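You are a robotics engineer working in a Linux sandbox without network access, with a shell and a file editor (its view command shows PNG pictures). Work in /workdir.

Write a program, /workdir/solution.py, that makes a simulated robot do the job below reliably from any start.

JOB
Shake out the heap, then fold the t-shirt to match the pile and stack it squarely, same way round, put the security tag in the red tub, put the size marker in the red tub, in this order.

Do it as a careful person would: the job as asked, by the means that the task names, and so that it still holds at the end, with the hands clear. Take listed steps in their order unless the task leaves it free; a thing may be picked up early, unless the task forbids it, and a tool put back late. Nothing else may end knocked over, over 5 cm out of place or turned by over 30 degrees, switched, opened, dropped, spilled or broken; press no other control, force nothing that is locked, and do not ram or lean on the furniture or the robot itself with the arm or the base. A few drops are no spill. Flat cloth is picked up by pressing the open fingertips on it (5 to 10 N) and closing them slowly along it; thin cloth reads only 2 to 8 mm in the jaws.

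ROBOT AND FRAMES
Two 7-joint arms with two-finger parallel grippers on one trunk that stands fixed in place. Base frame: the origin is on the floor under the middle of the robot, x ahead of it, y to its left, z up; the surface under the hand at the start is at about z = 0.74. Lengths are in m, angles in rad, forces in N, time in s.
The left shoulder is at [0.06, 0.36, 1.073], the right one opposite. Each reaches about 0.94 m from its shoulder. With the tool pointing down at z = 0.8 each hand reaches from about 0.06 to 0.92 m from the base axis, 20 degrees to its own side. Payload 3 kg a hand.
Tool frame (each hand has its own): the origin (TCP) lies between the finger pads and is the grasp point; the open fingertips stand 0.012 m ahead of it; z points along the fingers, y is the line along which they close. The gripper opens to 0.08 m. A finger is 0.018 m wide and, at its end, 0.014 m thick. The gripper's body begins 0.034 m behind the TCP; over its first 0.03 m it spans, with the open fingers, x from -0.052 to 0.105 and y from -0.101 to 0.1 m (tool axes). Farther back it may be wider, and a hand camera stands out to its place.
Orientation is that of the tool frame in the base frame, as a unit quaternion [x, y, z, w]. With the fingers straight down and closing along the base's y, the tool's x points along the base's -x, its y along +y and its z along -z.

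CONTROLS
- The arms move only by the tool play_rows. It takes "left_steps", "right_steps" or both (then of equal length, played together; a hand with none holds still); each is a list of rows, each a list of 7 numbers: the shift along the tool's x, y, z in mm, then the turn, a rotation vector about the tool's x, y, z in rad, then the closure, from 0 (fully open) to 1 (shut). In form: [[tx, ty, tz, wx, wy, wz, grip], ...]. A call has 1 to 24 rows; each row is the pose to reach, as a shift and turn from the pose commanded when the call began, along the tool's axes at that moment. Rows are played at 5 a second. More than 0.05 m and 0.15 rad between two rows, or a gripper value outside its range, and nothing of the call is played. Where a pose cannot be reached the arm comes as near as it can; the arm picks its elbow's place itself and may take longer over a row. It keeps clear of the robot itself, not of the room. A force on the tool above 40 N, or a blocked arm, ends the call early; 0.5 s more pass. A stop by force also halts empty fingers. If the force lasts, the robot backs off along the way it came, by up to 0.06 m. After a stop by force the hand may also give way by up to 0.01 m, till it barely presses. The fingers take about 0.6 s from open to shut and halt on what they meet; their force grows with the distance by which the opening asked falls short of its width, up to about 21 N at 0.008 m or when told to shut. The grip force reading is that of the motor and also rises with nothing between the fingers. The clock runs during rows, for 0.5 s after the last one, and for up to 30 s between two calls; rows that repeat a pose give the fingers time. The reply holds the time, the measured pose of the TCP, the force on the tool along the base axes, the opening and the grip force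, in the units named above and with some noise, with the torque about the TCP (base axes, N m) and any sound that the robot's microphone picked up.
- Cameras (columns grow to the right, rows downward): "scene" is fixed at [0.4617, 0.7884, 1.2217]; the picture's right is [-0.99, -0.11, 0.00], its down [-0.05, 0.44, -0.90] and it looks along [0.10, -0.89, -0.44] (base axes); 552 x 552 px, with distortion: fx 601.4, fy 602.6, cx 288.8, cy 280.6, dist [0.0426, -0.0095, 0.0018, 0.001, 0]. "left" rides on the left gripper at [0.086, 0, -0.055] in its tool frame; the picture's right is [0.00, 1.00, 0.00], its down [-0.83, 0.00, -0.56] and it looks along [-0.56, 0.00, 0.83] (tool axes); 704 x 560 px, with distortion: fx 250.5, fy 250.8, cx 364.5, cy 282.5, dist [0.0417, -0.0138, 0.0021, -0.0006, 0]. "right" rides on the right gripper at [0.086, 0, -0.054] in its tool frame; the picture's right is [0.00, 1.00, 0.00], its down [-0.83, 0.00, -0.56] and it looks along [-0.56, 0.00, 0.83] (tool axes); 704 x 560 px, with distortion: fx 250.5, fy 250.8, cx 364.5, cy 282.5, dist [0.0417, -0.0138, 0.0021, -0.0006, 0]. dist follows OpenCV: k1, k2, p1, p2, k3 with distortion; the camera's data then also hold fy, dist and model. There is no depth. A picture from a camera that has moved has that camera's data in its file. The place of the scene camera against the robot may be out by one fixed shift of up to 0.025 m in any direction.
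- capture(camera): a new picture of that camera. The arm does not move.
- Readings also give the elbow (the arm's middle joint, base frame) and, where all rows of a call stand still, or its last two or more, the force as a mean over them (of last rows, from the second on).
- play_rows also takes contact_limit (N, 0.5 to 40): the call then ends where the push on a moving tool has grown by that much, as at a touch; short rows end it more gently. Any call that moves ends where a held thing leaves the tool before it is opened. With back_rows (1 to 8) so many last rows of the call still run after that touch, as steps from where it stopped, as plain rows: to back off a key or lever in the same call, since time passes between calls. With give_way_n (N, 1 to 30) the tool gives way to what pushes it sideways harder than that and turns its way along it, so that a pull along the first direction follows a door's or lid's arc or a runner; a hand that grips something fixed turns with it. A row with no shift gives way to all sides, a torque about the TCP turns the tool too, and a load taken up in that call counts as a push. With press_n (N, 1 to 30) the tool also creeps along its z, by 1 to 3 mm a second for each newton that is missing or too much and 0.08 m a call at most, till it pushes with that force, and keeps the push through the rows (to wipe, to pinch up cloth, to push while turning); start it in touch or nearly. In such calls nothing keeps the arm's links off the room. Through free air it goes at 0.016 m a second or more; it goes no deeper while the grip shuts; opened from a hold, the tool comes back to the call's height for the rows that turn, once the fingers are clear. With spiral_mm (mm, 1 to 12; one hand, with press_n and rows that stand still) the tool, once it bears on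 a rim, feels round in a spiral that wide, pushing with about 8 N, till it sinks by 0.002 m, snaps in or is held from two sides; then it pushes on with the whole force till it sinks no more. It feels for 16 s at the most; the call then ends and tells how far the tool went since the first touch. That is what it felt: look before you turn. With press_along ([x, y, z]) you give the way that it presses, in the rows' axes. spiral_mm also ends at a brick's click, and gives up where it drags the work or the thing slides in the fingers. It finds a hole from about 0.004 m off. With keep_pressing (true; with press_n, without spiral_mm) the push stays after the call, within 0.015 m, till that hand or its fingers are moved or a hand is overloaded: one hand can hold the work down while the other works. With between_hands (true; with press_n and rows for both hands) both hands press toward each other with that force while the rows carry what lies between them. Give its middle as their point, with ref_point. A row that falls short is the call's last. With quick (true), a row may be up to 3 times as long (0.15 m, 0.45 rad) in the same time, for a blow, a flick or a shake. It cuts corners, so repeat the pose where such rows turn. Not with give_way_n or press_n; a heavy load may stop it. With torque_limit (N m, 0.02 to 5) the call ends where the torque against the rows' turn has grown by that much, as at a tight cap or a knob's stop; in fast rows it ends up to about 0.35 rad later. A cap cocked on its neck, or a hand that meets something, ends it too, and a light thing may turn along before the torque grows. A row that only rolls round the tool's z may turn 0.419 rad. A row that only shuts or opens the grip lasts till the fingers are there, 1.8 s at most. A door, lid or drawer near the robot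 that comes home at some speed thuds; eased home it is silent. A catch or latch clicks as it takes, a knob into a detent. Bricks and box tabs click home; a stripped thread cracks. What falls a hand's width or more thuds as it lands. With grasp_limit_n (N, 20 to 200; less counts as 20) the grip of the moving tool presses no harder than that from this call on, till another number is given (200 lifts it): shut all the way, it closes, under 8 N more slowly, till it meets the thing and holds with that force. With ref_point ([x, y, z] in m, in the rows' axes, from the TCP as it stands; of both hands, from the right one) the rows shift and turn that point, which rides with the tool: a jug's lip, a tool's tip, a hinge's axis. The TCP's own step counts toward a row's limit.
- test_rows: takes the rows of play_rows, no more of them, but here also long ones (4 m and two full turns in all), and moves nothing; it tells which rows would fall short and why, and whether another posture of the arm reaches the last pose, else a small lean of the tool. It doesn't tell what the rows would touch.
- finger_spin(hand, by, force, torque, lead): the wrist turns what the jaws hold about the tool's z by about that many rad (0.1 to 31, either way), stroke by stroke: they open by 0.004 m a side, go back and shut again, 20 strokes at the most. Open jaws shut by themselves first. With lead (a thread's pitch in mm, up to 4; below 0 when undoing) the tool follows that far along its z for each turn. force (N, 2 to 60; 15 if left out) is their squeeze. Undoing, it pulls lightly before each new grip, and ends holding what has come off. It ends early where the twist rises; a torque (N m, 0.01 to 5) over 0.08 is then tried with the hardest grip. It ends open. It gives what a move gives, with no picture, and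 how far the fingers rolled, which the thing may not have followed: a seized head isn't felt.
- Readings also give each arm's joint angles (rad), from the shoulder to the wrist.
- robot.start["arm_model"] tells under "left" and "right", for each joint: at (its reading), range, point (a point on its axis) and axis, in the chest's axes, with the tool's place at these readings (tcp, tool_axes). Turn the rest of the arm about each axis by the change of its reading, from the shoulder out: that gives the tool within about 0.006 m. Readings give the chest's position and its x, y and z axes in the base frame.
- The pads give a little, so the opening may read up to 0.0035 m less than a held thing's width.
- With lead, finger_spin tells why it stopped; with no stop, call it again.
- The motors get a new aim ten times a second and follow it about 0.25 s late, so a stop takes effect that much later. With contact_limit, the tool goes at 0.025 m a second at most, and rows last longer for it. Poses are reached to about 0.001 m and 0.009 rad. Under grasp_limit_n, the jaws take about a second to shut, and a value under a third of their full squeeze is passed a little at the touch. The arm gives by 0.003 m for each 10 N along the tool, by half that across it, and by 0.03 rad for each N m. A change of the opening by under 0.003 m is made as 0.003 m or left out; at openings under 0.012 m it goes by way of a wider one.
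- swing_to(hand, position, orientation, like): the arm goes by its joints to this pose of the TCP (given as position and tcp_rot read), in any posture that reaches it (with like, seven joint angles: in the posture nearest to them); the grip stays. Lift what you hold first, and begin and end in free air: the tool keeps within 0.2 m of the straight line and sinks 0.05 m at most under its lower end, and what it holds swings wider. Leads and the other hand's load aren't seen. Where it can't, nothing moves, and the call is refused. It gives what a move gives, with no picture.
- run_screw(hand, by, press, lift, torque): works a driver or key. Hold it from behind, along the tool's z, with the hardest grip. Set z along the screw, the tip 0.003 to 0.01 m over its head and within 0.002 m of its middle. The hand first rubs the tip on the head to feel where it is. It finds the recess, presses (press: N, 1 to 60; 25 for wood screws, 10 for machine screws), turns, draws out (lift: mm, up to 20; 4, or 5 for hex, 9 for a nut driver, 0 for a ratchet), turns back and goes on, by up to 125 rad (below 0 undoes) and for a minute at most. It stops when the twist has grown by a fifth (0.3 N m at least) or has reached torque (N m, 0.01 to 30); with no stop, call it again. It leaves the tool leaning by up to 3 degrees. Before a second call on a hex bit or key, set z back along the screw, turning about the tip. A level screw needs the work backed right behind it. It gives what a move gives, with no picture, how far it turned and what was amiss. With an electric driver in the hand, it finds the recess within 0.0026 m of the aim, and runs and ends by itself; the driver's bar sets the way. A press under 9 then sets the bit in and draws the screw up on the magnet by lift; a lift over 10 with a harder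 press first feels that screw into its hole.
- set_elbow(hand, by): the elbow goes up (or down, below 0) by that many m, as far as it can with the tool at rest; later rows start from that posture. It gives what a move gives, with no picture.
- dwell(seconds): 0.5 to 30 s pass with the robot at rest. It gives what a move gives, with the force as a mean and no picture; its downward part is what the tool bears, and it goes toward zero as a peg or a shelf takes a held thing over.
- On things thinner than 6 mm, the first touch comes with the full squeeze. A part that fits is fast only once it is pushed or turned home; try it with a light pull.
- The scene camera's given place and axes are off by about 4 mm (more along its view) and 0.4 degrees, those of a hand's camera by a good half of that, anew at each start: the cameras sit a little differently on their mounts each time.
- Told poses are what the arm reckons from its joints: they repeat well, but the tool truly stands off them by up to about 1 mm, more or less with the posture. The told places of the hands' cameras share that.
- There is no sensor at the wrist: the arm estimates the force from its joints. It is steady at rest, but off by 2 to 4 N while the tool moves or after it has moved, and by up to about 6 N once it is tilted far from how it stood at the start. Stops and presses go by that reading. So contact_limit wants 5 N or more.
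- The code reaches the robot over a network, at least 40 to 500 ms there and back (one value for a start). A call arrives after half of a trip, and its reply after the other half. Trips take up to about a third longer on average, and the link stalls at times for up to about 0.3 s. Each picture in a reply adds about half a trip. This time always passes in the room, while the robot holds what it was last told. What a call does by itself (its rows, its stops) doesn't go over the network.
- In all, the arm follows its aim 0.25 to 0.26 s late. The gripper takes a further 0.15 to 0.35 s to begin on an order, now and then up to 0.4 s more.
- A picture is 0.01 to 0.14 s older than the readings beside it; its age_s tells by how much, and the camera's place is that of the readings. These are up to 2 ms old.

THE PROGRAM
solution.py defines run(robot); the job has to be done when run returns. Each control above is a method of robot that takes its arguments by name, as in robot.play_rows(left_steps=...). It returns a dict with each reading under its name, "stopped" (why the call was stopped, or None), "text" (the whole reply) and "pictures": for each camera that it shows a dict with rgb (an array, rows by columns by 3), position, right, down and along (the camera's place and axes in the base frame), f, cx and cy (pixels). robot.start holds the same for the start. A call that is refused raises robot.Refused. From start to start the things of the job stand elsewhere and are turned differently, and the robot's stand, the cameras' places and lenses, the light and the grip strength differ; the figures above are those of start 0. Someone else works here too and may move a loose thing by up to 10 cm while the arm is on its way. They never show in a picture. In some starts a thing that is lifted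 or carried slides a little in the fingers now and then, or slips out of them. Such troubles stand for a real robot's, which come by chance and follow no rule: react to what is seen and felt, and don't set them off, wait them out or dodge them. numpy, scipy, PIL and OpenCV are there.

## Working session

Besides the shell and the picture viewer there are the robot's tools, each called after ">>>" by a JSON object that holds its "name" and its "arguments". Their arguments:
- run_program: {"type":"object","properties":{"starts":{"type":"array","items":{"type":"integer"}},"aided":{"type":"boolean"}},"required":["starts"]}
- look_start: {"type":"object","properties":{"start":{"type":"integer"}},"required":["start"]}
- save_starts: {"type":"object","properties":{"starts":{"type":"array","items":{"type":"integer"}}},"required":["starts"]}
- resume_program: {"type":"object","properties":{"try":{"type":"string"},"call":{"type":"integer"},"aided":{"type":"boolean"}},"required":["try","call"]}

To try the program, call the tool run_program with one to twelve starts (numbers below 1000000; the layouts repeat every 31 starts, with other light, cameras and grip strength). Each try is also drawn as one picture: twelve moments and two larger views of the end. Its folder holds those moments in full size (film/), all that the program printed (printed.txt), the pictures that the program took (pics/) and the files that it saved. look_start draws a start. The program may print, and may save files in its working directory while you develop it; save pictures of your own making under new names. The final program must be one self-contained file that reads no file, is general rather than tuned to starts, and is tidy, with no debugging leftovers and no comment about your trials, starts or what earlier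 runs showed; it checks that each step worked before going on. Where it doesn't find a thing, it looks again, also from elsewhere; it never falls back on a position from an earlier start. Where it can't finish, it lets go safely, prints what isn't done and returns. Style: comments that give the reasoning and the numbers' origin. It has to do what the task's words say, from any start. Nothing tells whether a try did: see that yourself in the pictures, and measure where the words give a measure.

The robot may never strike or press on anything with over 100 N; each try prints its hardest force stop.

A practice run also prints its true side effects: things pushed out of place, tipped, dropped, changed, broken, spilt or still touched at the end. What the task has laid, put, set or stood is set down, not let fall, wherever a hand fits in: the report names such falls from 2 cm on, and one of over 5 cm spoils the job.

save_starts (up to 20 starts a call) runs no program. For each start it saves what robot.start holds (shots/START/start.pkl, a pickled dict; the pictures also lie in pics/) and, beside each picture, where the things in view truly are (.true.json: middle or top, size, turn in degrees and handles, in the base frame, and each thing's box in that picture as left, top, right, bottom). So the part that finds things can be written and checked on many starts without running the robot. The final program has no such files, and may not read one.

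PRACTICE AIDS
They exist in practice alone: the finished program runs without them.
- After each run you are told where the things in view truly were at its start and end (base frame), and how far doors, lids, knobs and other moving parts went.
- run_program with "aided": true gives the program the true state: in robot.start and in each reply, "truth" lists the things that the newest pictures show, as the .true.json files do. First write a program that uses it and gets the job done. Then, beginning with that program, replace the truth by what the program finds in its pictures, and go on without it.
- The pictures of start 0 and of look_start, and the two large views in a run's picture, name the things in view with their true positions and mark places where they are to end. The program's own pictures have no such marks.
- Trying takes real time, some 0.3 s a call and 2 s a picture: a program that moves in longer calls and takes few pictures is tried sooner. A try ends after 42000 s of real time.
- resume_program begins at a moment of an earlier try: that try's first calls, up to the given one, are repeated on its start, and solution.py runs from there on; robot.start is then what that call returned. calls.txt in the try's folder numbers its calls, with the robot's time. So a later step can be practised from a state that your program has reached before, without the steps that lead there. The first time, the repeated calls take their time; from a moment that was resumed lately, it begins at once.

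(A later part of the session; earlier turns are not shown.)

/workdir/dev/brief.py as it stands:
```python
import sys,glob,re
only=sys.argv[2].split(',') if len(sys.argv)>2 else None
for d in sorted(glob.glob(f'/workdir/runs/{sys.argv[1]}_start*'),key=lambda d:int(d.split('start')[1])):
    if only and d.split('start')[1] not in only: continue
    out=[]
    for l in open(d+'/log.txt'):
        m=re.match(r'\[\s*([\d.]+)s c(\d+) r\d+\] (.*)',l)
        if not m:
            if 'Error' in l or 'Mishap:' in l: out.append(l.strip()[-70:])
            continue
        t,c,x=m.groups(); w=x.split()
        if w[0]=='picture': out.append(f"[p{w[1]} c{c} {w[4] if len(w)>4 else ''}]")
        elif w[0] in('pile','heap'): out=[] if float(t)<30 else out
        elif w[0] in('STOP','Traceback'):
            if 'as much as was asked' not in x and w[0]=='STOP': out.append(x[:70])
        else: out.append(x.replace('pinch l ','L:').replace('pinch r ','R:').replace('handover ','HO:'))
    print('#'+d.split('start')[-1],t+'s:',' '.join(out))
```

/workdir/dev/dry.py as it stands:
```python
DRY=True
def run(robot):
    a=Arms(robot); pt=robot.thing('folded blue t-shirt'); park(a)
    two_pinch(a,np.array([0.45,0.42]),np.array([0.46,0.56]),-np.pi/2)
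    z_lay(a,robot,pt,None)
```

```bash
cd /workdir && sed -n 510,650p src/c_job.py; cat src/d_small.py; cat src/z_dev.py; cat src/dry.py
```

```text
        self.check_hold("left", "right")

    def lay_on_pile(self, end, skew, drop):
        arms, pile = self.arms, self.pile
        start = np.array([self.edge, end[1]])
        landing = np.array([-(drop + OVERHANG + 0.015) / 2, 0.012])

        def over_pile(along, above, pace=0.02, pitch=0.0):
            return pile.centre + along * pile.along - 0.005 * pile.across, PILE_TOP + above, bearing(pile.along) - skew, pitch, pace

        self.carry_packet(SHUT, (start + [0.03, -0.01], 0.86, 0.0, 0.65, 0.02), (start + [0.04, -0.04], 0.95, 0.0, 0.3, 0.02),
                          (start + [0.04, -0.08], 1.03, 0.0, 0.1, 0.03), *[over_pile(-0.09, 0.265, 0.03)] * 2)
        first = 1.8 if VARIANT(self) & 1 else 1.57
        arc = [landing + (drop - 0.013) * heading(angle) for angle in np.linspace(first, 0.18, 9)]
        self.carry_packet(SHUT, *[over_pile(arc[0][0], 0.225, 0.015)] * 3)
        T_snap(arms, "hang")  #dev
        self.carry_packet(SHUT, *[over_pile(*point, 0.016) for point in arc])
        T_snap(arms, "laid")  #dev
        along, above = arc[-1]
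        if VARIANT(self) & 2:
            self.carry_packet(opening(0.046), over_pile(along + 0.004, above + 0.004))
            self.carry_packet(opening(0.046), over_pile(along + 0.02, 0.052, 0.012), over_pile(along + 0.085, 0.052, 0.012, 0.15), over_pile(along + 0.085, 0.13, 0.04, 0.15))
        else:
            self.carry_packet(opening(0.036), over_pile(along, above))
            self.carry_packet(opening(0.036), over_pile(along + 0.075, 0.035, 0.012, 0.15), over_pile(along + 0.075, 0.13, 0.04, 0.15))
        arms.move(right=[(arms.position("right") + [-0.08, -0.12, 0.06],)])
        self.park_right()
        self.home_left()

    def stack_flaw(self):
        pile = self.pile
        view = TopView(self.picture_from(at(pile.centre + [0.07, 0], 1.07)), pile.centre, (0.2, 0.2), PILE_TOP + 0.005)
        blobs = view.blobs(view.blue(), 0.02)
        if not blobs:
            return "the pile is not where it was"
        points = view.xy[blobs[0]]
        box, beyond = Box(points), pile.outside(points).max()
        fill = len(points) * view.cell ** 2 / (box.long * box.wide)
        neck = pile.centre + 0.07 * pile.along
        front, seam = front_neckline(self.picture_from(at(neck + [0.04, 0], 0.97)), neck, pile.along, PILE_TOP + 0.025)
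        astray = seam - (pile.centre + 0.042 * pile.along)
        log("stack", round(beyond, 3), round(box.long, 3), round(box.wide, 3), round(fill, 2), "seam", round(float(front), 3), np.round([astray @ pile.along, astray @ pile.across], 3))  #dev
        self.arms.move(left=[([0.6, 0.6, 1.15], None, None, 0.1)])
        T_snap(self.arms, "end")  #dev
        if beyond > 0.033 or fill < 0.85:
            return "the shirt does not lie squarely on the pile"
        if front < 0.045 or max(abs(astray @ pile.along), abs(astray @ pile.across)) > 0.027:
            return "the collar does not show in the middle on top"
        return None

    def lift_off_pile(self):
        for along in (0.03, 0.0, 0.06):
            if self.pinch("left", self.pile.centre + along * self.pile.along, tool(-0.6), 0.05, PILE_TOP + 0.008):
                return self.arms.move(left=[(at(self.arms.position("left"), 1.1), None, None, 0.03)])
            self.release(left=np.zeros(2))
        raise Mishap("the shirt is neither on the pile nor beside it")

    def home_left(self, y=0.4):
        self.arms.swing("left", [0.6, y, 1.12], tool(0, -0.25), [-0.05, 0.4, 0, 1.4, 0, 1.6, -0.05])

    def let_go(self):
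        arms = self.arms
        holder = next((hand for hand in SIDE if arms.grip[hand] == SHUT and arms.gap(hand) > 0.0008), None)
        arms.move(**{hand: [(None, None, min(arms.grip[hand], 0.5))] for hand in SIDE if hand != holder})
        backs = {hand: arms.position(hand) - 0.04 * arms.rotation(hand)[:, 2] for hand in SIDE}
        arms.move(**{hand: [(back, None, None, 0.02), (at(back, max(back[2], 0.95)),)] for hand, back in backs.items()})
        if holder == "right":
            self.home_left(0.75)
            for position in (at(arms.position("right"), 1.2), [0.5, 0.43, 1.2], [0.5, 0.43, 1.0], [0.55, 0.36, 0.81]):
                self.move_right(position, 0.045)
            self.drop_right()
        self.park_right()
        self.home_left()
        if holder == "left":
            arms.move(left=[(at(self.shake_and_trail(0.49), 0.9),)])

    def fold(self):
        for _ in range(3):
            self.open_out()
            self.take_hem()
            self.lay_by_hem()
            if self.fold_in_half():
                return self.fold_sides(*self.draw_onto_table())
            self.pinch_outline(lambda cloth: cloth.corner(0.3 * self.hem_line.inward + self.hem_line.across))
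        raise Mishap("the shirt does not come to lie on its front")

    def stack(self):
        self.locate_pile()
        end, skew, drop = self.push_to_edge()
        self.take_packet(end)
        T_force("packet")  #dev
        self.lay_on_pile(end, skew, drop)

    def shake_out_heap(self):
        self.lift_heap()
        released = self.shake_and_trail(0.36)
        self.pinch_outline(lambda cloth: cloth.best(0.5 * cloth.outline[:, 0] - cloth.cover
                                                    - (length(cloth.outline - released) < 0.1)))

    def shake_out_again(self):
        try:
            cloth = self.survey(0.45)
        except Mishap:
            cloth = None
        if cloth and cloth.area > 0.02:
            self.pinch_outline(lambda cloth: cloth.best(0.3 * cloth.outline[:, 0] - cloth.cover), cloth)
        else:
            self.lift_off_pile()
        self.shake_and_take_far_end()

    def fold_and_stack(self):
        self.park_right()
        self.locate_pile()
        self.set_edge(find_edge(self.picture_from(np.array([0.56, 0.3, 1.05])), NOMINAL_EDGE + 0.02, 0.06))
        log("edge", self.edge)  #dev
        for attempt in range(1, ATTEMPTS + 1):
            try:
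                if attempt == 1:
                    self.shake_out_heap()
                else:
                    self.let_go()
                    self.shake_out_again()
                self.fold()
                self.stack()
                flaw = self.stack_flaw()
                T_force("checked")  #dev
            except Mishap as mishap:
                log("MISHAP", mishap)  #dev
                if attempt == ATTEMPTS:
                    raise
            else:
                log("flaw", flaw)  #dev
                if flaw is None:
                    return
        print(f"Not done as asked: {flaw}.")


    # ---- steps 4 and 5: the small things ----

    def right_view(self, xy, height):
        yaw = 0.8
        position = at(xy + 0.06 * heading(yaw), TABLE_Z + height)
        here = self.arms.position("right")
        rise = [(at(here, 0.9),)] * int(here[2] < 0.89)
        self.arms.move(right=rise + [(position, reaching("right", position, tool(yaw)), None, 0.08), (None,)])
        return self.arms.look("right")

    def search(self, finder, name, near):
        for shift in ((0, 0), (-0.06, 0.05), (0.05, -0.1), (-0.06, -0.15), (0.06, 0.12)):
            picture = self.right_view(near + shift, 0.26)
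            found = finder(picture, near + shift)
            if found:
                return min(found, key=lambda box: length(box.centre - near)), picture
        raise Mishap(f"the {name} was not found")

    def obstacles(self, picture, near):
        stack = Box(self.pile.corners(0.005))
        things = find_tag(picture, near) + find_marker(picture, near)
        return ([(stack, PILE_TOP + 0.04)] + [(tub, TUB_RIM) for tub in find_tub(picture, near)]
                + [(thing, TABLE_Z + 0.025) for thing in things])

    def pick(self, finder, name, thing):
        arms = self.arms
        for _ in range(3):
            picture = self.right_view(thing.centre, 0.19)
            found = finder(picture, thing.centre)
            if not found:
                raise Mishap(f"the {name} is no longer there")
            thing, seen_before = min(found, key=lambda box: length(box.centre - thing.centre)), thing
            if length(thing.centre - seen_before.centre) < 0.025:
                break
        others = [(box, top) for box, top in self.obstacles(picture, thing.centre) if length(box.centre - thing.centre) > 0.015]
        grasp = at(thing.centre, TABLE_Z + 0.017)
        choices = []
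        for quarter in range(4):
            yaw = bearing(thing.along) + quarter * np.pi / 2
            width = thing.long if quarter % 2 else thing.wide
            for lean in (0, 0.2, 0.35, -0.3):
                if right_can_turn(grasp, yaw):
                    gap = min(width + 0.022, FULL_GAP)
                    room = clearance(hand_outline(grasp, tool(yaw, lean), gap), others)
                    choices.append((min(room, 0.005) - 0.15 * width - 0.01 * abs(lean), room, yaw, lean, gap))
        _, room, yaw, lean, gap = max(choices)
        log("pick", name, thing.centre.round(3), T_thing(name), "room", round(room, 3), "yaw", round(yaw, 2), lean, round(gap, 3))  #dev
        rot = tool(yaw, lean)
        self.picked_at = grasp, rot, opening(gap)
        arms.move(right=[(grasp + 0.12 * UP, rot, opening(gap), 0.08), (grasp + 0.04 * UP,)])
        arms.move(right=[(grasp, None, None, 0.015), (None, None, SHUT)])
        log("gap", arms.gap("right"))  #dev
        if arms.gap("right") < 0.006:
            raise Mishap(f"the {name} was missed")
        return lean

    def set_in_tub(self, name, tub, lean):
        arms = self.arms
        for _ in range(3):
            seen_before = tub
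            tub, picture = self.search(find_tub, "red tub", tub.centre)
            if length(tub.centre - seen_before.centre) < 0.03:
                break
        held = arms.gap("right")
        if held < 0.006:
            raise Mishap(f"the {name} slipped from the fingers")
        others = [(box, top) for box, top in self.obstacles(picture, tub.centre) if top != TUB_RIM]
        gap = held + 0.012
        choices = []
        for along in (-0.028, -0.014, 0, 0.014, 0.028):
            for across in (-0.018, 0, 0.018):
                spot = at(tub.centre + along * tub.along + across * tub.across, TABLE_Z + 0.025 + 0.02 * abs(lean))
                for yaw in bearing(tub.along) + np.pi / 2 * np.arange(4):
                    if right_can_turn(spot, yaw):
                        reach = 0.028 if name == TAG and held < 0.035 else 0.014
                        load = spot + np.array([[x, 0, 0.017] for x in (-reach, 0, reach)]) @ tool(yaw).T
                        points = np.vstack([hand_outline(spot, tool(yaw), gap), load])
                        walls = -tub.outside(points[points[:, 2] < TUB_RIM, :2]).max() - 0.003
                        room = min(clearance(points, others), 0.01) + 2 * min(walls, 0.01)
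                        choices.append((room + 0.02 * abs(along) - 0.01 * (spot[0] - tub.centre[0]), room, *spot, yaw))
        _, room, *spot, yaw = max(choices)
        log("place", np.round(spot, 3), "tub", tub.centre.round(3), round(tub.long, 3), round(tub.wide, 3), T_thing("red tub"), "room", round(room, 3), round(yaw, 2))  #dev
        arms.move(right=[(spot + 0.12 * UP, tool(yaw), None, 0.06), (spot + 0.05 * UP,), (spot, None, None, 0.015), (None,)])
        arms.move(right=[(None, None, opening(gap))])
        arms.move(right=[(spot + 0.06 * UP, None, None, 0.025), (spot + 0.14 * UP,)])

    def put_back(self):
        arms = self.arms
        if arms.grip["right"] == SHUT:
            grasp, rot, grip = self.picked_at
            if arms.gap("right") > 0.006:
                arms.move(right=[(at(arms.position("right"), 0.9),), (grasp + 0.14 * UP, rot), (grasp + 0.04 * UP,),
                                 (grasp + 0.002 * UP, None, None, 0.015)])
            arms.move(right=[(None, None, grip)])
        arms.move(right=[(at(arms.position("right"), 0.93),)])

    def put_in_tub(self, finder, name):
        near = self.pile.centre + [-0.02, -0.22]
        trouble = Mishap(f"the {name} does not stay in the tub")
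        for tries_left in range(5, -1, -1):
            try:
                thing, _ = self.search(finder, name, near)
                tub, _ = self.search(find_tub, "red tub", near)
                if tub.outside(thing.centre) < -0.005:
                    return
                if tries_left:
                    self.set_in_tub(name, tub, self.pick(finder, name, thing))
                    near = tub.centre
            except Mishap as mishap:
                log("MISHAP", mishap)  #dev
                trouble = mishap
                self.put_back()
        raise trouble


def run(robot):
    job = Job(robot)
    steps = {"shake out, fold and stack the t-shirt": job.fold_and_stack,
             f"put the {TAG} in the red tub": lambda: job.put_in_tub(find_tag, TAG),
             f"put the {MARKER} in the red tub": lambda: job.put_in_tub(find_marker, MARKER)}
    try:
        for name in list(steps):
            steps[name]()
            del steps[name]
            if not SMALL: return  #dev
    except Mishap as mishap:
        print(f"Stopped because {mishap}. Not done: {'; '.join(steps)}.")
    try:
        job.let_go()
    except Mishap as mishap:
        print(f"The hands could not be withdrawn: {mishap}.")


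# ---- development hooks (not part of the final program) ----
import pickle as _pk, time as _tm, builtins as _bi
PILES={0: [0.577, 0.088], 1: [0.571, 0.076], 2: [0.576, 0.022], 3: [0.576, 0.174], 4: [0.567, 0.143], 5: [0.583, 0.071], 6: [0.582, 0.057], 7: [0.571, 0.037], 8: [0.588, 0.135], 9: [0.578, 0.186], 10: [0.557, 0.06], 11: [0.579, 0.122], 12: [0.569, 0.121], 13: [0.583, -0.065], 14: [0.582, -0.05], 15: [0.57, 0.149], 16: [0.571, 0.157], 17: [0.594, 0.162], 18: [0.586, 0.181], 19: [0.582, 0.079], 20: [0.587, 0.129], 21: [0.571, 0.152], 22: [0.58, 0.161], 23: [0.617, 0.004], 24: [0.562, 0.152], 25: [0.578, 0.12], 26: [0.58, 0.041], 27: [0.575, 0.213], 28: [0.577, 0.066], 29: [0.577, 0.168], 30: [0.563, 0.09]}
_T0=_tm.time(); _NOW={'t':0.0,'n':0,'truth':None,'shirt':None,'pile':None}
def log(*a):
    with open('log.txt','a') as f: _bi.print(f"[{_NOW['t']:6.1f}s c{_NOW['n']} r{_tm.time()-_T0:.0f}]",*a,file=f)
def _thing(name):
    t=[t for t in (_NOW['truth'] or []) if t['name']==name and 'centre' in t]
    return max(t,key=lambda t:t['centre'][2]) if t else None
def T_pile():
    t=_thing('folded blue t-shirt'); return t and (t['centre'][:2],round(np.radians(t['yaw']+90),3))
def T_thing(n): t=_thing(n); return t and (t["centre"],t.get("yaw"))
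def T_shirt(): return _NOW['shirt'] and _NOW['shirt']['centre']
def _C(): t=_NOW['shirt']; return np.array(t['own_corners']+[t['neck']])[:,:2]
def T_what(p):
    if not _NOW['shirt']: return '?'
    D=length(_C()-p); o=np.argsort(D)
    return '/'.join(f"{['h0','h1','s2','s3','n'][k]}:{int(D[k]*100)}" for k in o[:3] if k==o[0] or D[k]<0.08)
def T_face():
    if not _NOW['shirt']: return '?'
    C=_C(); v=C[4]-C[:2].mean(0); return ('h0-left' if left_of(v)@(C[0]-C[1])>0 else 'h0-right')+f" neck {C[4]}"
def VARIANT(job): v=VARS.get(_NOW.get('start'),3); return v if isinstance(v,int) else 3
def T_now(): return _NOW["t"]
def T_force(what):
    if VARS.get(_NOW.get('start'))==what:
        del VARS[_NOW['start']]; raise Mishap('forced '+what)
def T_cap():
    if _NOW['t']>CAP: raise RuntimeError('cap')
def T_snap(arms,txt):
    arms.look('scene'); t=_thing('blue t-shirt'); log(txt,t and {k:t[k] for k in (('own_corners','neck','corners','top_z') if txt=='end' else ('own_corners',))})
def _which(start):
    t=[t for t in start.get('truth') or [] if t['name']=='folded blue t-shirt']
    if not t: return None
    c=max(t,key=lambda t:t['centre'][2])['centre'][:2]
    return min(PILES,key=lambda k:length(np.array(PILES[k])-c))
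class _Spy:
    def __init__(s,robot): s._r=robot; s.start=robot.start; s.Refused=robot.Refused; s._k=0; _NOW['start']=_which(robot.start); _NOW['truth']=robot.start.get('truth'); _NOW['shirt']=_thing('blue t-shirt')
    def __getattr__(s,name):
        fn=getattr(s._r,name)
        def call(**kw):
            if _NOW['t']>HARD: raise RuntimeError('hard cap')
            r=fn(**kw); _NOW['t']=r.get('time',_NOW['t']); _NOW['n']+=1
            if name=='capture':
                s._k+=1; cam=kw['camera']; _NOW['truth']=r.get('truth'); t=_thing('blue t-shirt'); _NOW['shirt']=t or _NOW['shirt']
                _pk.dump(dict(r['pictures'][cam],truth=r.get('truth'),state={k:v for k,v in r.items() if k not in('pictures','truth','text')}),open(f'p{s._k:02d}_{cam}.pkl','wb'))
                log('picture',s._k,cam,*([f"open {t['lies_open']} top {t['top_z']}"] if t else []))
            elif name in('play_rows','swing_to'):
                o={k:v for k,v in kw.items() if not k.endswith('_steps') and k not in('press_along','orientation','like','position')}
                with open('moves.txt','a') as f:
                    _bi.print(_NOW['n'],r['time'],o,*[f"| {h[0]} n{len(kw.get(h+'_steps',''))} {r[h+'_position']} gap {r[h+'_finger_gap']} F {r[h+'_contact_force']} q {r[h+'_joint angles']}" for h in('left','right') if h+'_steps' in kw or kw.get('hand')==h],file=f)
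                    extra=[l for l in r['text'].split('\n') if not l.startswith(('left_','right_','time','chest')) and 'allow a turn' not in l]
                    if extra: _bi.print('     ',extra,file=f)
                if r['stopped']: log('STOP',r['stopped'][:110])
            return r
        return call
_run=run
def run(robot):
    import traceback
    open('t0.txt','w').write(_tm.ctime())
    try: _run(_Spy(robot))
    except Exception: log(traceback.format_exc()); _bi.print('EXC',traceback.format_exc()[-250:])
DRY=True; ATTEMPTS=1
def run(robot):
    job=Job(robot); a=job.arms
    def step(name,f,*x):
        try: r=f(*x); log('ok',name,r); return True
        except Mishap as m: log('FAIL',name,m)
    job.park_right(); job.locate_pile()
    job.set_edge(find_edge(job.picture_from(np.array([0.56, 0.3, 1.05])), NOMINAL_EDGE + 0.02, 0.06)); log('edge',job.edge)
    y=np.random.uniform(0.44,0.475); log('y',round(y,3))
    log('edge2',find_edge(job.picture_from(np.array([job.edge + 0.14, y, 1.03])),job.edge,0.015))
    end=np.array([job.edge-0.045,y])
    if step('take',job.take_packet,end) and step('lay',job.lay_on_pile,end,0.0,0.165):
        pass
```

```bash
cd /workdir && cat src/a_base.py src/b_vision.py
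```

```text
import numpy as np
import cv2
from scipy.spatial.transform import Rotation

TABLE_Z = 0.74
NOMINAL_EDGE = 0.42
PILE_TOP = TABLE_Z + 0.042
TUB_RIM = TABLE_Z + 0.045
SHOULDER = {"left": np.array([0.06, 0.36, 1.073]), "right": np.array([0.06, -0.36, 1.073])}
SIDE = {"left": 1, "right": -1}
FINGERS_DOWN = np.diag([-1.0, 1.0, -1.0])
FULL_GAP = 0.08
TAG, MARKER = "security tag", "size marker"
OPEN, SHUT = 0.0, 1.0
UP = np.array([0.0, 0.0, 1.0])


class Mishap(Exception):
    """A step did not work; the text says what was seen or felt."""


def turn(vector):
    return Rotation.from_rotvec(vector).as_matrix()


def heading(angle):
    return np.array([np.cos(angle), np.sin(angle)])


def bearing(vector):
    return np.arctan2(vector[1], vector[0])


def left_of(direction):
    return np.array([-direction[1], direction[0]])


def wrap(angle):
    return (angle + np.pi) % (2 * np.pi) - np.pi


def length(vector):
    return np.linalg.norm(vector, axis=-1)


def unit(vector):
    return vector / length(vector)


def at(xy, z):
    return np.array([xy[0], xy[1], z])


def opening(gap):
    return 1 - gap / FULL_GAP


def tool(yaw=0.0, lean=0.0):
    return turn([0, 0, yaw]) @ turn([0, -lean, 0]) @ FINGERS_DOWN


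def wrist_span(hand, position, rot):
    flange = position - 0.207 * rot[:, 2] - SHOULDER[hand]
    along = flange @ rot[:, 2]
    return np.hypot(length(flange - along * rot[:, 2]) - 0.088, along)


def reaching(hand, position, rot):
    out = unit((position - SHOULDER[hand])[:2])
    for lean in np.arange(0, 1.01, 0.05):
        leaned = turn(lean * np.array([out[1], -out[0], 0])) @ rot
        if wrist_span(hand, position, leaned) < 0.68:
            break
    return leaned


def stretched_right(position, lean=None):
    if lean is None:
        lean = np.interp(position[2], [0.76, 0.8, 1.15], [0.65, 0.7, 1.15])
    return tool(bearing(position[:2] - SHOULDER["right"][:2]) + np.pi, -lean)


def splayed(hand, yaw, pitch):
    side = SIDE[hand]
    return turn([0, 0, yaw]) @ turn([0, -pitch, 0]) @ turn([-0.35 * side, 0, 0]) @ tool(-side * np.pi / 2)


def left_tool(yaw, *places):
    outward = np.sign(heading(yaw) @ (places[0][:2] - SHOULDER["left"][:2]))
    for lean in (0, 0.12, 0.24, 0.34):
        if max(wrist_span("left", place, tool(yaw, outward * lean)) for place in places) < 0.706:
            break
    return tool(yaw, outward * lean)


def left_yaw(xy, closing, later=0.0):
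    middle = bearing(xy - SHOULDER["left"][:2]) - 0.78
    choices = bearing(closing) - np.pi / 2 + np.pi * np.arange(-3, 4)
    return min(choices, key=lambda yaw: max(abs(yaw - middle), abs(yaw + later + 0.7)))


def right_can_turn(position, yaw):
    return abs(wrap(yaw - bearing(position - SHOULDER["right"]) - 0.78)) < 2.5


def hand_outline(position, rot, gap):
    body = [(x, y, z) for x in np.linspace(-0.052, 0.105, 9) for y in np.linspace(-0.1, 0.1, 11) for z in (-0.034, -0.064)]
    fingers = [(x, side * (gap / 2 + thick), z) for x in (-0.009, 0.009) for side in (-1, 1)
               for thick, z in ((0, 0.012), (0.014, 0.012), (0.02, -0.015))]
    return position + np.array(body + fingers) @ rot.T


def clearance(points, obstacles):
    return min(np.maximum(box.outside(points[:, :2]), points[:, 2] - top).min() for box, top in obstacles)


class Arms:
    def __init__(self, robot):
        self.robot = robot
        self.state = dict(robot.start)
        self.grip = {hand: float(np.clip(opening(self.gap(hand)), 0, 1)) for hand in SHOULDER}

    def position(self, hand):
        return np.array(self.state[hand + "_position"], float)

    def rotation(self, hand):
        return Rotation.from_quat(self.state[hand + "_tcp_rot"]).as_matrix()

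    def gap(self, hand):
        return self.state[hand + "_finger_gap"]

    def call(self, control, **arguments):
        try:
            reply = getattr(self.robot, control)(**arguments)
        except self.robot.Refused as refusal:
            raise Mishap(f"{control} was refused: {refusal}")
        self.state.update(reply)
        return reply

    def look(self, camera):
        return self.call("capture", camera=camera)["pictures"][camera]

    def swing(self, hand, position, rot, like):
        self.call("swing_to", hand=hand, position=list(map(float, position)),
                  orientation=list(map(float, Rotation.from_matrix(rot).as_quat())), like=like)

    def subdivided(self, poses, scale):
        last = {hand: (self.position(hand), self.rotation(hand)) for hand in poses}
        tracks = {hand: [] for hand in poses}
        for row in zip(*poses.values()):
            spins = {h: Rotation.from_matrix(last[h][1].T @ r).as_rotvec() for h, (_, r, _) in zip(poses, row)}
            size = max(max(length(p - last[h][0]) / 0.0495, length(spins[h]) / 0.145)
                       for h, (p, _, _) in zip(poses, row))
            parts = max(1, int(np.ceil(size / scale)))
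            for hand, (p, r, g) in zip(poses, row):
                p0, r0 = last[hand]
                tracks[hand] += [(p0 + (p - p0) * k / parts, r0 @ turn(spins[hand] * k / parts), g)
                                 for k in range(1, parts + 1)]
                last[hand] = (p, r)
        return tracks

    def play(self, poses, **options):
        poses = self.subdivided(poses, 3 if options.get("quick") else 1)
        for first in range(0, len(next(iter(poses.values()))), 24):
            parts = {hand: track[first:first + 24] for hand, track in poses.items()}
            steps = {}
            for hand, part in parts.items():
                p0, r0 = self.position(hand), self.rotation(hand)
                steps[hand + "_steps"] = [
                    [*map(float, 1000 * r0.T @ (p - p0)),
                     *map(float, Rotation.from_matrix(r0.T @ r).as_rotvec()), float(g)] for p, r, g in part]
                self.grip[hand] = part[-1][2]
            stopped = self.call("play_rows", **steps, **options)["stopped"]
            if stopped and "contact_limit" in options:
                return
            if stopped:
                raise Mishap(stopped)
            for hand, part in parts.items():
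                p, r, _ = part[-1]
                askew = Rotation.from_matrix(r.T @ self.rotation(hand)).magnitude()
                if "press_n" not in options and (length(p - self.position(hand)) > 0.025 or askew > 0.2):
                    raise Mishap(f"the {hand} hand fell short")

    def move(self, **routes):
        now = {hand: (self.position(hand), self.rotation(hand), self.grip[hand]) for hand in routes}
        tracks = {hand: [] for hand in routes}
        quick = False
        for leg in zip(*routes.values()):
            goals, rows = {}, 1
            for hand, stop in zip(routes, leg):
                p, r, g, pace = (list(stop) + [None] * 4)[:4]
                p0, r0, g0 = now[hand]
                p = p0 if p is None else np.asarray(p, float)
                r = r0 if r is None else r
                pace = pace or 0.045
                quick |= pace > 0.048
                spin = Rotation.from_matrix(r0.T @ r).as_rotvec()
                goals[hand] = (p, r, g0 if g is None else g, spin)
                rows = max(rows, int(np.ceil(length(p - p0) / pace)),
                           int(np.ceil(length(spin) / max(0.13, 2.9 * pace))))
            for hand, (p, r, g, spin) in goals.items():
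                p0, r0, _ = now[hand]
                tracks[hand] += [(p0 + (p - p0) * k / rows, r0 @ turn(spin * k / rows), g)
                                 for k in range(1, rows + 1)]
                now[hand] = (p, r, g)
        self.play(tracks, **({"quick": True} if quick else {}))


def project(picture, points):
    offset = np.asarray(points, float) - picture["position"]
    depth = offset @ picture["along"]
    x = offset @ picture["right"] / np.maximum(depth, 1e-3)
    y = offset @ picture["down"] / np.maximum(depth, 1e-3)
    k1, k2, p1, p2, k3 = picture["dist"]
    r2 = np.minimum(x * x + y * y, 3.6)
    radial = 1 + k1 * r2 + k2 * r2 ** 2 + k3 * r2 ** 3
    u = picture["f"] * (x * radial + 2 * p1 * x * y + p2 * (r2 + 2 * x * x)) + picture["cx"]
    v = picture["fy"] * (y * radial + p1 * (r2 + 2 * y * y) + 2 * p2 * x * y) + picture["cy"]
    return np.where(((depth > 0.01) & (r2 < 3.6))[..., None], np.stack([u, v], -1), -1e4)


class TopView:
    def __init__(self, picture, centre, half, z=TABLE_Z + 0.004, cell=0.002, angle=0.0):
        self.cell = cell
        self.axes = np.array([heading(angle), left_of(heading(angle))])
        steps = [np.arange(-h, h, cell) for h in half]
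        self.xy = centre + np.stack(np.meshgrid(*steps, indexing="ij"), -1) @ self.axes
        points = np.concatenate([self.xy, np.full(self.xy.shape[:2] + (1,), z)], -1)
        uv = project(picture, points).astype(np.float32)
        self.rgb = cv2.remap(picture["rgb"], uv[..., 0], uv[..., 1], cv2.INTER_LINEAR).astype(np.float32)
        self.seen = ((uv > 1) & (uv < np.array(picture["rgb"].shape[1::-1]) - 2)).all(-1)

    def channels(self):
        return np.moveaxis(cv2.GaussianBlur(self.rgb, (0, 0), 0.7), -1, 0)

    def blue(self):
        r, g, b = self.channels()
        return ((b - r) / (b + r + 20) > 0.03) & (b > 1.08 * g)

    def region(self, corners):
        cells = (corners - self.xy[0, 0]) @ self.axes.T / self.cell
        mask = np.zeros(self.xy.shape[:2], np.uint8)
        return cv2.fillConvexPoly(mask, cv2.convexHull(np.round(cells[:, ::-1]).astype(np.int32)), 1) > 0

    def blobs(self, mask, least):
        mask = cv2.morphologyEx(mask.astype(np.uint8), cv2.MORPH_OPEN, np.ones((3, 3), np.uint8))
        count, labels, stats, _ = cv2.connectedComponentsWithStats(mask)
        order = sorted(range(1, count), key=lambda k: -stats[k, cv2.CC_STAT_AREA])
        return [labels == k for k in order if stats[k, cv2.CC_STAT_AREA] * self.cell ** 2 >= least]


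class Box:
    def __init__(self, points):
        centre, size, degrees = cv2.minAreaRect(points.astype(np.float32))
        self.centre = np.array(centre)
        along = heading(np.radians(degrees) + (np.pi / 2 if size[1] > size[0] else 0))
        self.along = along if along[0] >= 0 else -along
        self.across = left_of(self.along)
        self.long, self.wide = max(size), min(size)

    def corners(self, margin=0.0):
        return np.array([self.centre + i * (self.long / 2 + margin) * self.along
                         + j * (self.wide / 2 + margin) * self.across for i in (-1, 1) for j in (-1, 1)])

    def outside(self, points):
        offset = points - self.centre
        return np.maximum(abs(offset @ self.along) - self.long / 2, abs(offset @ self.across) - self.wide / 2)


def find_pile(picture):
    view = TopView(picture, np.array([0.62, 0.1]), (0.3, 0.45), PILE_TOP)
    best, best_fill = None, 0.85
    for blob in view.blobs(view.blue(), 0.03):
        box = Box(view.xy[blob])
        fill = blob.sum() * view.cell ** 2 / (box.long * box.wide)
        if fill > best_fill and box.long < 0.28:
            best, best_fill = box, fill
    return best


BODY_HALF = 0.165
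PACKET_HALF = 0.09
PACKET_LENGTH = 0.22


class Cloth:
    def __init__(self, picture, pile, edge, z=TABLE_Z + 0.004):
        self.edge = edge
        self.view = view = TopView(picture, np.array([0.62, 0.45]), (0.36, 0.55), z)
        eye = np.array(picture["position"])
        rim = pile.corners(0.018)
        seen_at = [eye[:2] + (rim - eye[:2]) * (eye[2] - z) / (eye[2] - h) for h in (TABLE_Z, PILE_TOP)]
        self.on_pile = view.region(np.vstack(seen_at))
        blobs = view.blobs(view.blue() & ~self.on_pile & (view.xy[..., 1] > pile.centre[1]), 0.004)
        if not blobs:
            raise Mishap("the shirt is not in view")
        self.mask = blobs[0]
        self.points = view.xy[self.mask]
        self.area = len(self.points) * view.cell ** 2
        contours = cv2.findContours(self.mask.astype(np.uint8), cv2.RETR_EXTERNAL, cv2.CHAIN_APPROX_NONE)[0]
        columns, rows = max(contours, key=len)[:, 0].T
        disk = cv2.getStructuringElement(cv2.MORPH_ELLIPSE, (51, 51)).astype(np.float32)
        cover = cv2.filter2D(self.mask.astype(np.float32), -1, disk / disk.sum(), borderType=cv2.BORDER_CONSTANT)
        cut = cv2.dilate(self.on_pile.astype(np.uint8), np.ones((7, 7), np.uint8))[rows, columns] > 0
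        self.outline = view.xy[rows, columns][~cut]
        self.cover = cover[rows, columns][~cut]

    def best(self, score):
        return self.outline[np.argmax(score)]

    def corner(self, direction, near=None):
        astray = 0 if near is None else 3 * np.maximum(length(self.outline - near) - 0.05, 0)
        return self.best(self.outline @ unit(direction) - 0.05 * self.cover - astray)

    def inward(self, point):
        return unit(self.points[length(self.points - point) < 0.05].mean(0) - point)


def hem_template(up, side):
    cloth = (up > 0.004) & (up < 0.09) & (side < 0.14)
    table = (up > -0.035) & (side < 0.185) & (up < 0.06) & ((up < -0.004) | (side > 0.162))
    return cloth, table


def half_template(up, side):
    depth = np.clip(np.minimum(up, BODY_HALF - side) / 0.02, -1, 1) * ((abs(up) < 0.04) & (side < 0.2))
    return np.maximum(depth, 0) + 0.2 * ((up > 0.04) & (up < 0.17) & (side < 0.12)), np.maximum(-depth, 0)


def packet_template(up, side):
    depth = np.clip(np.minimum(PACKET_LENGTH / 2 - abs(up - PACKET_LENGTH / 2), PACKET_HALF - side) / 0.02, -1, 1)
    depth *= (abs(up - PACKET_LENGTH / 2) < 0.16) & (side < 0.14)
    return np.maximum(depth, 0), np.maximum(-depth, 0)


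class Fit:
    def __init__(self, cloth, template, angles, middle):
        cell = 2 * cloth.view.cell
        xy = cloth.view.xy[::2, ::2]
        covered = cloth.mask[::2, ::2]
        bare = (~covered & ~cloth.on_pile[::2, ::2]) * np.interp(cloth.edge - xy[..., 0], (0, 0.04), (1, 0.3))
        grid = np.stack(np.meshgrid(*[cell * np.arange(-85, 86)] * 2, indexing="ij"), -1)

        def overlap(mask, weights):
            return cv2.filter2D(mask.astype(np.float32), -1, weights.astype(np.float32), borderType=cv2.BORDER_CONSTANT)

        self.misfit = np.inf
        for angle in angles:
            up, side = heading(angle), left_of(heading(angle))
            inside, around = template(middle + grid @ up, abs(grid @ side))
            cost = (overlap(bare, inside) + overlap(covered, around)) / inside.sum()
            cost += overlap(covered, inside) < 0.7 * inside.sum()
            if cost.min() < self.misfit:
                self.misfit, self.up, self.side = float(cost.min()), up, side
                self.hem = xy.reshape(-1, 2)[cost.argmin()] - middle * up

    def point(self, up, side=0.0):
        return self.hem + up * self.up + side * self.side

    def local(self, points):
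        return (points - self.hem) @ self.up, (points - self.hem) @ self.side


def find_neck(picture, near, up):
    view = TopView(picture, near, (0.09, 0.12), angle=bearing(up))
    blobs = view.blobs(view.blue(), 0.005)
    if not blobs:
        raise Mishap("the collar is not in view")
    points = view.xy[blobs[0]]
    tip = points[np.argmax(points @ (up - 0.15 * left_of(up)))]
    return tip - 0.016 * up + 0.057 * left_of(up)


def front_neckline(picture, neck, up, z=TABLE_Z + 0.006):
    view = TopView(picture, neck, (0.13, 0.1), z, 0.001, bearing(up))
    blue = view.blue()
    light = cv2.GaussianBlur(np.log(view.rgb.sum(-1) + 30), (0, 0), 1.0)
    dark = cv2.morphologyEx(light, cv2.MORPH_BLACKHAT, np.ones((9, 1), np.uint8))
    dark *= cv2.erode(blue.astype(np.uint8), np.ones((9, 9), np.uint8))
    rows = np.arange(len(blue))[:, None]
    depth = np.where(blue, rows, 0).max(0) - rows
    seam = np.zeros_like(dark)
    for bend in (0.009, 0.012, 0.015, 0.019):
        for tilt in np.linspace(-0.36, 0.36, 7):
            along = [np.roll(dark, (-round(bend * d * d + tilt * d), -d), (0, 1)) for d in range(-36, 37, 4)]
            seam = np.maximum(seam, np.percentile(along, 30, axis=0))
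    seam *= (depth > 31) & (depth < 70) & (abs((view.xy - neck) @ left_of(up)) < 0.055)
    return seam.max(), view.xy.reshape(-1, 2)[seam.argmax()]


def find_edge(picture, near, within):
    view = TopView(picture, np.array([near, picture["position"][1]]), (within, 0.2), TABLE_Z, 0.001)
    step = length(cv2.Sobel(np.log(cv2.GaussianBlur(view.rgb, (0, 0), 1.0) + 20), -1, 0, 1))
    bare = cv2.dilate((view.blue() | ~view.seen).astype(np.uint8), np.ones((11, 11), np.uint8)) == 0
    lines = [np.percentile(row[free], 25) if free.sum() > 100 else 0 for row, free in zip(step, bare)]
    lines = np.array(lines)
    first = np.flatnonzero(lines > 0.4 * lines.max(initial=0)).max(initial=0)
    return view.xy[np.argmax(np.where(abs(np.arange(len(lines)) - first) < 6, lines, 0)), 0, 0]


def boxes(view, mask, long, wide):
    found = [Box(view.xy[blob]) for blob in view.blobs(mask, 0.3 * long[0] * wide[0])]
    return [box for box in found if long[0] < box.long < long[1] and wide[0] < box.wide < wide[1]]


def find_tub(picture, near):
    view = TopView(picture, near, (0.25, 0.25), TUB_RIM)
    r, g, b = view.channels()
    return boxes(view, r > 1.5 * np.maximum(g, b) + 10, (0.11, 0.17), (0.09, 0.15))


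def find_marker(picture, near):
    view = TopView(picture, near, (0.25, 0.25), TABLE_Z + 0.012, 0.001)
    r, g, b = view.channels()
    green = (g > 1.3 * r + 5) & (g > 1.2 * b + 5)
    return boxes(view, cv2.morphologyEx(green.astype(np.uint8), cv2.MORPH_CLOSE, np.ones((19, 19), np.uint8)),
                 (0.014, 0.042), (0.012, 0.034))


def find_tag(picture, near):
    view = TopView(picture, near, (0.25, 0.25), TABLE_Z + 0.01, 0.001)
    r, g, b = view.channels()
    coolness = (b - r) / (b + r + 20)
    table = np.percentile(coolness[(view.xy[..., 0] > NOMINAL_EDGE) & (r > 30) & (r < 1.5 * g)], 25)
    grey = (coolness > table + 0.085) & (g < 1.25 * r) & (r > 25)
    return boxes(view, cv2.morphologyEx(grey.astype(np.uint8), cv2.MORPH_OPEN, np.ones((7, 7), np.uint8)),
                 (0.04, 0.068), (0.011, 0.036))
```

```bash
cd /workdir && python3 dev/land.py 044; tail -8 runs/044_start137/moves.txt | cut -c1-420; python3 dev/brief.py 044 127 | cut -c1-2500
```

```text
044:125 size 0.231 far 163,172 g 10,9 | hang hand -118 c -118,-5 low 151 | laid hand 27 c -28 near -124,-115 | end c -22,-5 near -124,-114 neck 88,11 len 207 sides 88,-96 top 40
044:128 size 0.23 far 163,174 g 8,6 | hang hand -118 c -121,1 low 179 | laid hand 27 c -26 near -119,-107 | end c -17,6 near -117,-108 neck 61,8 len 174 sides 82,-79 top 51
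044:129 size 0.231 far 162,184 g 9,6 | hang hand -151 c -144,-1 low 172 | laid hand 27 c -36 near -129,-133 | end c -34,2 near -132,-135 neck 70,-12 len 204 sides 97,-98 top 37
044:130 size 0.228 far 158,165 g 8,8 | hang hand -147 c -142,-2 low 166 | laid hand 26 c -32 near -123,-121 | end c -24,-5 near -119,-121 neck 61,1 len 181 sides 76,-91 top 53
044:133 size 0.228 far 160,163 g 11,8 | hang hand -149 c -145,-4 low 177 | laid hand 26 c -29 near -121,-124 | end c -22,1 near -119,-124 neck 90,-0 len 212 sides 82,-88 top 36
044:135 size 0.235 far 164,184 g 5,6 | hang hand -118 c -114,13 low 201 | laid hand 31 c -34 near -119,-108 | end c -32,16 near -119,-110 neck 63,-2 len 178 sides 107,-83 top 48
044:136 size 0.227 far 152,169 g 10,9 | hang hand -111 c -110,-6 low 170 | laid hand 24 c -31 near -124,-120 | end c -28,-5 near -125,-121 neck 75,-7 len 198 sides 87,-105 top 40
044:138 size 0.229 far 151,180 g 8,8 | hang hand -145 c -138,3 low 197 | laid hand 25 c -41 near -127,-137 | end c -39,4 near -129,-136 neck 62,2 len 195 sides 90,-79 top 48
044:142 size 0.238 far 162,164 g 8,9 | hang hand -152 c -153,-6 low 173 | laid hand 29 c -27 near -122,-120 | end c -18,0 near -120,-116 neck 97,-2 len 215 sides 96,-94 top 40
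044:143 size 0.219 far 146,176 g 8,6 | hang hand -140 c -136,-4 low 181 | laid hand 19 c -41 near -106,-140 | end c -42,0 near -115,-140 neck 31,-5 len 158 sides 76,-83 top 53
102 230.5 {} | l n21 [0.603, -0.0006, 0.8206] gap 0.0032 F [0.3, 0.6, 0.4] q [-2.306, -0.642, 2.861, 1.902, 0.904, 0.553, -1.618] | r n21 [0.6159, -0.133, 0.8196] gap 0.0062 F [-0.7, 0.1, 1.6] q [0.096, 0.545, 0.255, 2.066, 0.445, 0.501, -1.731]
104 232.1 {} | l n1 [0.6077, -0.0014, 0.8222] gap 0.0462 F [-1.2, 0.8, -0.6] q [-2.279, -0.658, 2.822, 1.878, 0.911, 0.592, -1.62] | r n1 [0.6193, -0.1327, 0.8223] gap 0.0459 F [-2.3, -0.9, 0.9] q [0.094, 0.548, 0.253, 2.051, 0.436, 0.525, -1.73]
105 234.4 {} | l n10 [0.6848, 0.0072, 0.8341] gap 0.0462 F [-0.6, 0.6, -0.4] q [-2.384, -0.754, 2.861, 1.698, 0.838, 0.525, -1.634] | r n10 [0.7003, -0.1244, 0.8348] gap 0.0462 F [-1.6, -0.8, 0.1] q [0.115, 0.665, 0.227, 1.838, 0.387, 0.468, -1.73]
      ['left hand out of reach, approached as far as the arm can: row 8 (row 8: the arm would meet the other arm; short by 0.004 m and 0.017 rad)']
106 235.2 {} | l n1 [0.6848, 0.0068, 0.8347] gap 0.0462 F [-0.5, 1.2, -0.6] q [-2.382, -0.752, 2.859, 1.698, 0.838, 0.525, -1.632] | r n1 [0.7001, -0.1241, 0.8349] gap 0.0462 F [-1.6, -0.7, 0.0] q [0.115, 0.665, 0.227, 1.838, 0.389, 0.466, -1.73]
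107 236.7 {} | l n4 [0.6786, 0.0201, 0.9499] gap 0.0462 F [-0.1, 1.2, -1.4] q [-2.047, -0.618, 2.421, 1.758, 0.929, 0.777, -1.627] | r n4 [0.6953, -0.1387, 0.9489] gap 0.0462 F [0.2, -0.6, -0.2] q [0.093, 0.431, 0.215, 1.881, 0.367, 0.658, -1.67]
108 240.1 {'hand': 'right'} | r n0 [0.4499, -0.2803, 1.0504] gap 0.0462 F [1.9, 1.0, 0.3] q [0.227, -0.436, -0.024, 2.576, -0.009, 0.997, 0.209]
109 244.9 {'hand': 'left'} | l n0 [0.6, 0.4003, 1.1195] gap 0.0462 F [-0.3, 1.0, -1.2] q [-0.183, 0.108, 0.119, 1.768, -0.024, 1.513, -0.054]
#127 381.8s: [p5 c15 0.31] L:s2:3/n:5 g4.0 HO:g6.8 [p6 c27 0.32] L:h0:1 g2.9 taut 0.28 0.412  [p7 c38 0.55] wide area 0.077 depths 0.2 0.03 hem 0.04 L:s3:1 g2.9 taut 0.29 0.396 stop [p8 c49 0.51] wide area 0.072 depths 0.21 0.22 hem 0.023 [p9 c55 0.54] L:h0:1 g2.5 [p10 c62 0.41] L:s2:1 g3.6 HO:g4.3 [p11 c74 0.29] L:h0:1 g2.2 taut 0.35 0.415  [p12 c85 0.51] wide area 0.071 depths 0.17 0.22 hem 0.05 L:s3:1 g2.5 taut 0.33 0.415  [p13 c96 0.6] wide area 0.088 depths 0.23 0.23 hem 0.001 [p14 c101 0.66] hem 0.001 [0.472 0.358] [0.594 0.646] R:h1:2 g3.6 L:h0:2 g3.2 [p15 c110 0.52] seams 0.012 h0-right neck [0.414 0.539] seen [0.414 0.535] nominal [0.415 0.541] [p16 c117 0.5] fit 0.007 [0.418 0.535] -0.44 size 0.22 area 0.072 stroke [0.57 0.49] [0.05 0.04] 0.35 [p17 c121 0.52] fit 0.005 [0.463 0.528] -0.12 size 0.224 area 0.077 stroke [0.62 0.53] [0.   0.03] 0.12 [p18 c125 0.52] fit 0.004 [0.474 0.54 ] 0.0 size 0.226 area 0.077 L:s2:2 g4.0 [p19 c132 0.36] profile 1 0.159 0.081 [84, 84, 84, 84] L:s3:3/h0:7 g3.6 [p20 c139 0.26] profile -1 0.104 0.084 [95, 93, 93, 91] [p21 c141 0.26] [p22 c143 0.26] packet 0.014 skew 0.02 size 0.218 0.177 off [0.102 0.087] edge 0.422 stroke [0.58 0.54] [-0.1  -0.09] -0.02 [p23 c147 0.24] packet 0.03 skew 0.02 size 0.196 0.176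 off [-0.006 -0.001] edge 0.422 [p24 c152 0.24] [p25 c154 0.22] packet gaps 0.0065 0.0058 if _NOW['t']>HARD: raise RuntimeError('hard cap') RuntimeError: hard cap
```

```bash
cd /workdir; cat dev/q1.py; cat dev/ends.py; cat dev/land.py; grep -n "packet\|picture" runs/044_start143/log.txt | tail -14
```

```text
import sys,glob,re; sys.path.insert(0,'/workdir/dev'); sys.path.insert(0,'/workdir')
from seq import *
# q1.py run starts spec,spec : spec = [r]word+-offset  (picture taken just before the last log line starting with word)
run=sys.argv[1]; rows=[]; N=int(sys.argv[4]) if len(sys.argv)>4 else 330
for st in sys.argv[2].split(','):
    d=f'/workdir/runs/{run}_start{st}'; P=pile_truth(st); ims=[]
    for k in sys.argv[3].split(','):
        raw,word,off=re.match(r'(@?)([a-zA-Z_]+)([-+]\d+)?',k).groups(); n=hit=0
        for l in open(d+'/log.txt'):
            w=l.split('] ',1)[-1]
            if w.startswith('picture'): n=int(w.split()[1])
            elif w.startswith(word.replace('_',' ')): hit=n
        f=glob.glob(f'{d}/p{hit+int(off or 0):02d}_*.pkl') if hit else []
        im=np.zeros((330,330,3),np.uint8) if not f else load(f[0])['rgb'][60:520,130:590] if raw else tile(f[0],P)
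        ims.append(cv2.resize(im,(N,N),interpolation=cv2.INTER_AREA))
    rows.append(np.vstack(ims))
save('o.png',np.hstack(rows))
import sys,glob,re; sys.path.insert(0,'/workdir/dev'); sys.path.insert(0,'/workdir')
from seq import *
# ends.py run spec [cols] [starts]: one tile per start
run=sys.argv[1]; ims=[]; cols=int(sys.argv[3]) if len(sys.argv)>3 else 5
for d in sorted(glob.glob(f'/workdir/runs/{run}_start*'),key=lambda d:int(d.split('start')[1])):
    st=d.split('start')[1]
    if len(sys.argv)>4 and st not in sys.argv[4].split(','): continue
    for k in sys.argv[2].split(','):
        raw,word,off=re.match(r'(@?)([a-zA-Z_]+)([-+]\d+)?',k).groups(); n=hit=0
        for l in open(d+'/log.txt'):
            w=l.split('] ',1)[-1]
            if re.match(r'picture \d',w): n=int(w.split()[1])
            elif w.startswith(word.replace('_',' ')): hit=n
        f=glob.glob(f'{d}/p{hit+int(off or 0):02d}_*.pkl') if hit else []
        if f: ims.append(cv2.resize(load(f[0])['rgb'][60:520,130:590],(330,330),interpolation=cv2.INTER_AREA) if raw else tile(f[0],pile_truth(st)))
while len(ims)%cols: ims.append(ims[0]*0)
save('o.png',np.vstack([np.hstack(ims[k:k+cols]) for k in range(0,len(ims),cols)]))
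import sys,glob,re; sys.path.insert(0,'/workdir/dev'); sys.path.insert(0,'/workdir')
from seq import *
for run in sys.argv[1].split(','):
  for d in sorted(glob.glob(f'/workdir/runs/{run}_start*'),key=lambda d:int(d.split('start')[1])):
    st=d.split('start')[1]; P=pile_truth(st); a=S.heading(P[2]); b=S.left_of(a); out=''
    for l in open(d+'/log.txt'):
        w=l.split('] ',1)[-1].split()
        if not w: continue
        if w[0]=='picture' and w[1].isdigit(): n=int(w[1])
        elif w[0]=='fit': size=w[-3]
        elif w[:2]==['packet','gaps']:
            T=[[t for t in load(glob.glob(f'{d}/p{k:02d}_*.pkl')[0])['truth'] if t['name']=='blue t-shirt'][0] for k in (n-2,n)]
            far=[np.sort(np.array(t['corners'])[:,0])[2:].mean()-edge for t in T]
            out=f'{run}:{st} size {size} far {far[0]*1000:.0f},{far[1]*1000:.0f} g {float(w[2])*1000:.0f},{float(w[3])*1000:.0f}'
        elif w[0]=='packet': edge=float(w[-1])
        elif w[0] in('hang','laid','end'):
            p=load(glob.glob(f'{d}/p{n:02d}_*.pkl')[0]); t=[t for t in p['truth'] if t['name']=='blue t-shirt']
            if not t: continue
            t=t[0]; loc=lambda q:np.array([(np.array(q[:2])-P[:2])@a,(np.array(q[:2])-P[:2])@b,q[2]-0.782])*1000
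            call=int(re.search(r' c(\d+) ',l).group(1)); ml=[m for m in open(d+'/moves.txt') if m.startswith(f'{call-1} ')][0]; hand=loc(np.mean([eval(x) for x in re.findall(r' n\d+ (\[[^]]*\])',ml)],0)); C=np.array([loc(q) for q in t['corners']]); c=loc(t['centre'])
            near=C[np.argsort(C[:,0])[:2]]; near=near[np.argsort(-near[:,1])]
            if w[0]=='hang': out+=f' | hang hand {hand[0]:.0f} c {c[0]:.0f},{c[1]:.0f} low {hand[2]-C[:,2].min():.0f}'
            elif w[0]=='laid': out+=f' | laid hand {hand[0]:.0f} c {c[0]:.0f} near {near[0,0]:.0f},{near[1,0]:.0f}'
            else:
                N=loc(t['neck']); print(out+f" | end c {c[0]:.0f},{c[1]:.0f} near {near[0,0]:.0f},{near[1,0]:.0f} neck {N[0]:.0f},{N[1]:.0f} len {N[0]-near[:,0].mean():.0f} sides {C[:,1].max():.0f},{C[:,1].min():.0f} top {t['top_z']*1000-782:.0f}")
34:[ 192.9s c86 r2086] picture 13 left open 0.24 top 0.791
36:[ 194.8s c88 r2088] picture 14 left open 0.24 top 0.791
38:[ 197.3s c90 r2091] picture 15 left open 0.24 top 0.791
39:[ 197.3s c90 r2091] packet 0.036 skew -0.06 size 0.205 0.17 off [0.093 0.031] edge 0.42
41:[ 205.4s c94 r2185] picture 16 left open 0.23 top 0.787
42:[ 205.4s c94 r2186] packet 0.046 skew 0.02 size 0.192 0.174 off [-0.006 -0.001] edge 0.419
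43:[ 219.8s c99 r2196] picture 17 left open 0.23 top 0.787
44:[ 223.4s c101 r2232] picture 18 left open 0.22 top 0.82
45:[ 229.3s c102 r2322] packet gaps 0.0077 0.0064
46:[ 236.9s c105 r2461] picture 19 scene open 0.09 top 1.015
48:[ 242.2s c107 r2534] picture 20 scene open 0.19 top 0.831
50:[ 256.9s c114 r2574] picture 21 left open 0.22 top 0.835
51:[ 258.3s c116 r2575] picture 22 left open 0.22 top 0.835
53:[ 261.5s c118 r2578] picture 23 scene open 0.22 top 0.835
```

```bash
cd /workdir && python3 dev/q1.py 044 133,142,129,138,143 "packet_gaps-2,@packet_gaps-1,@packet_gaps,stack-1" 330
```

```text
(no output)
```

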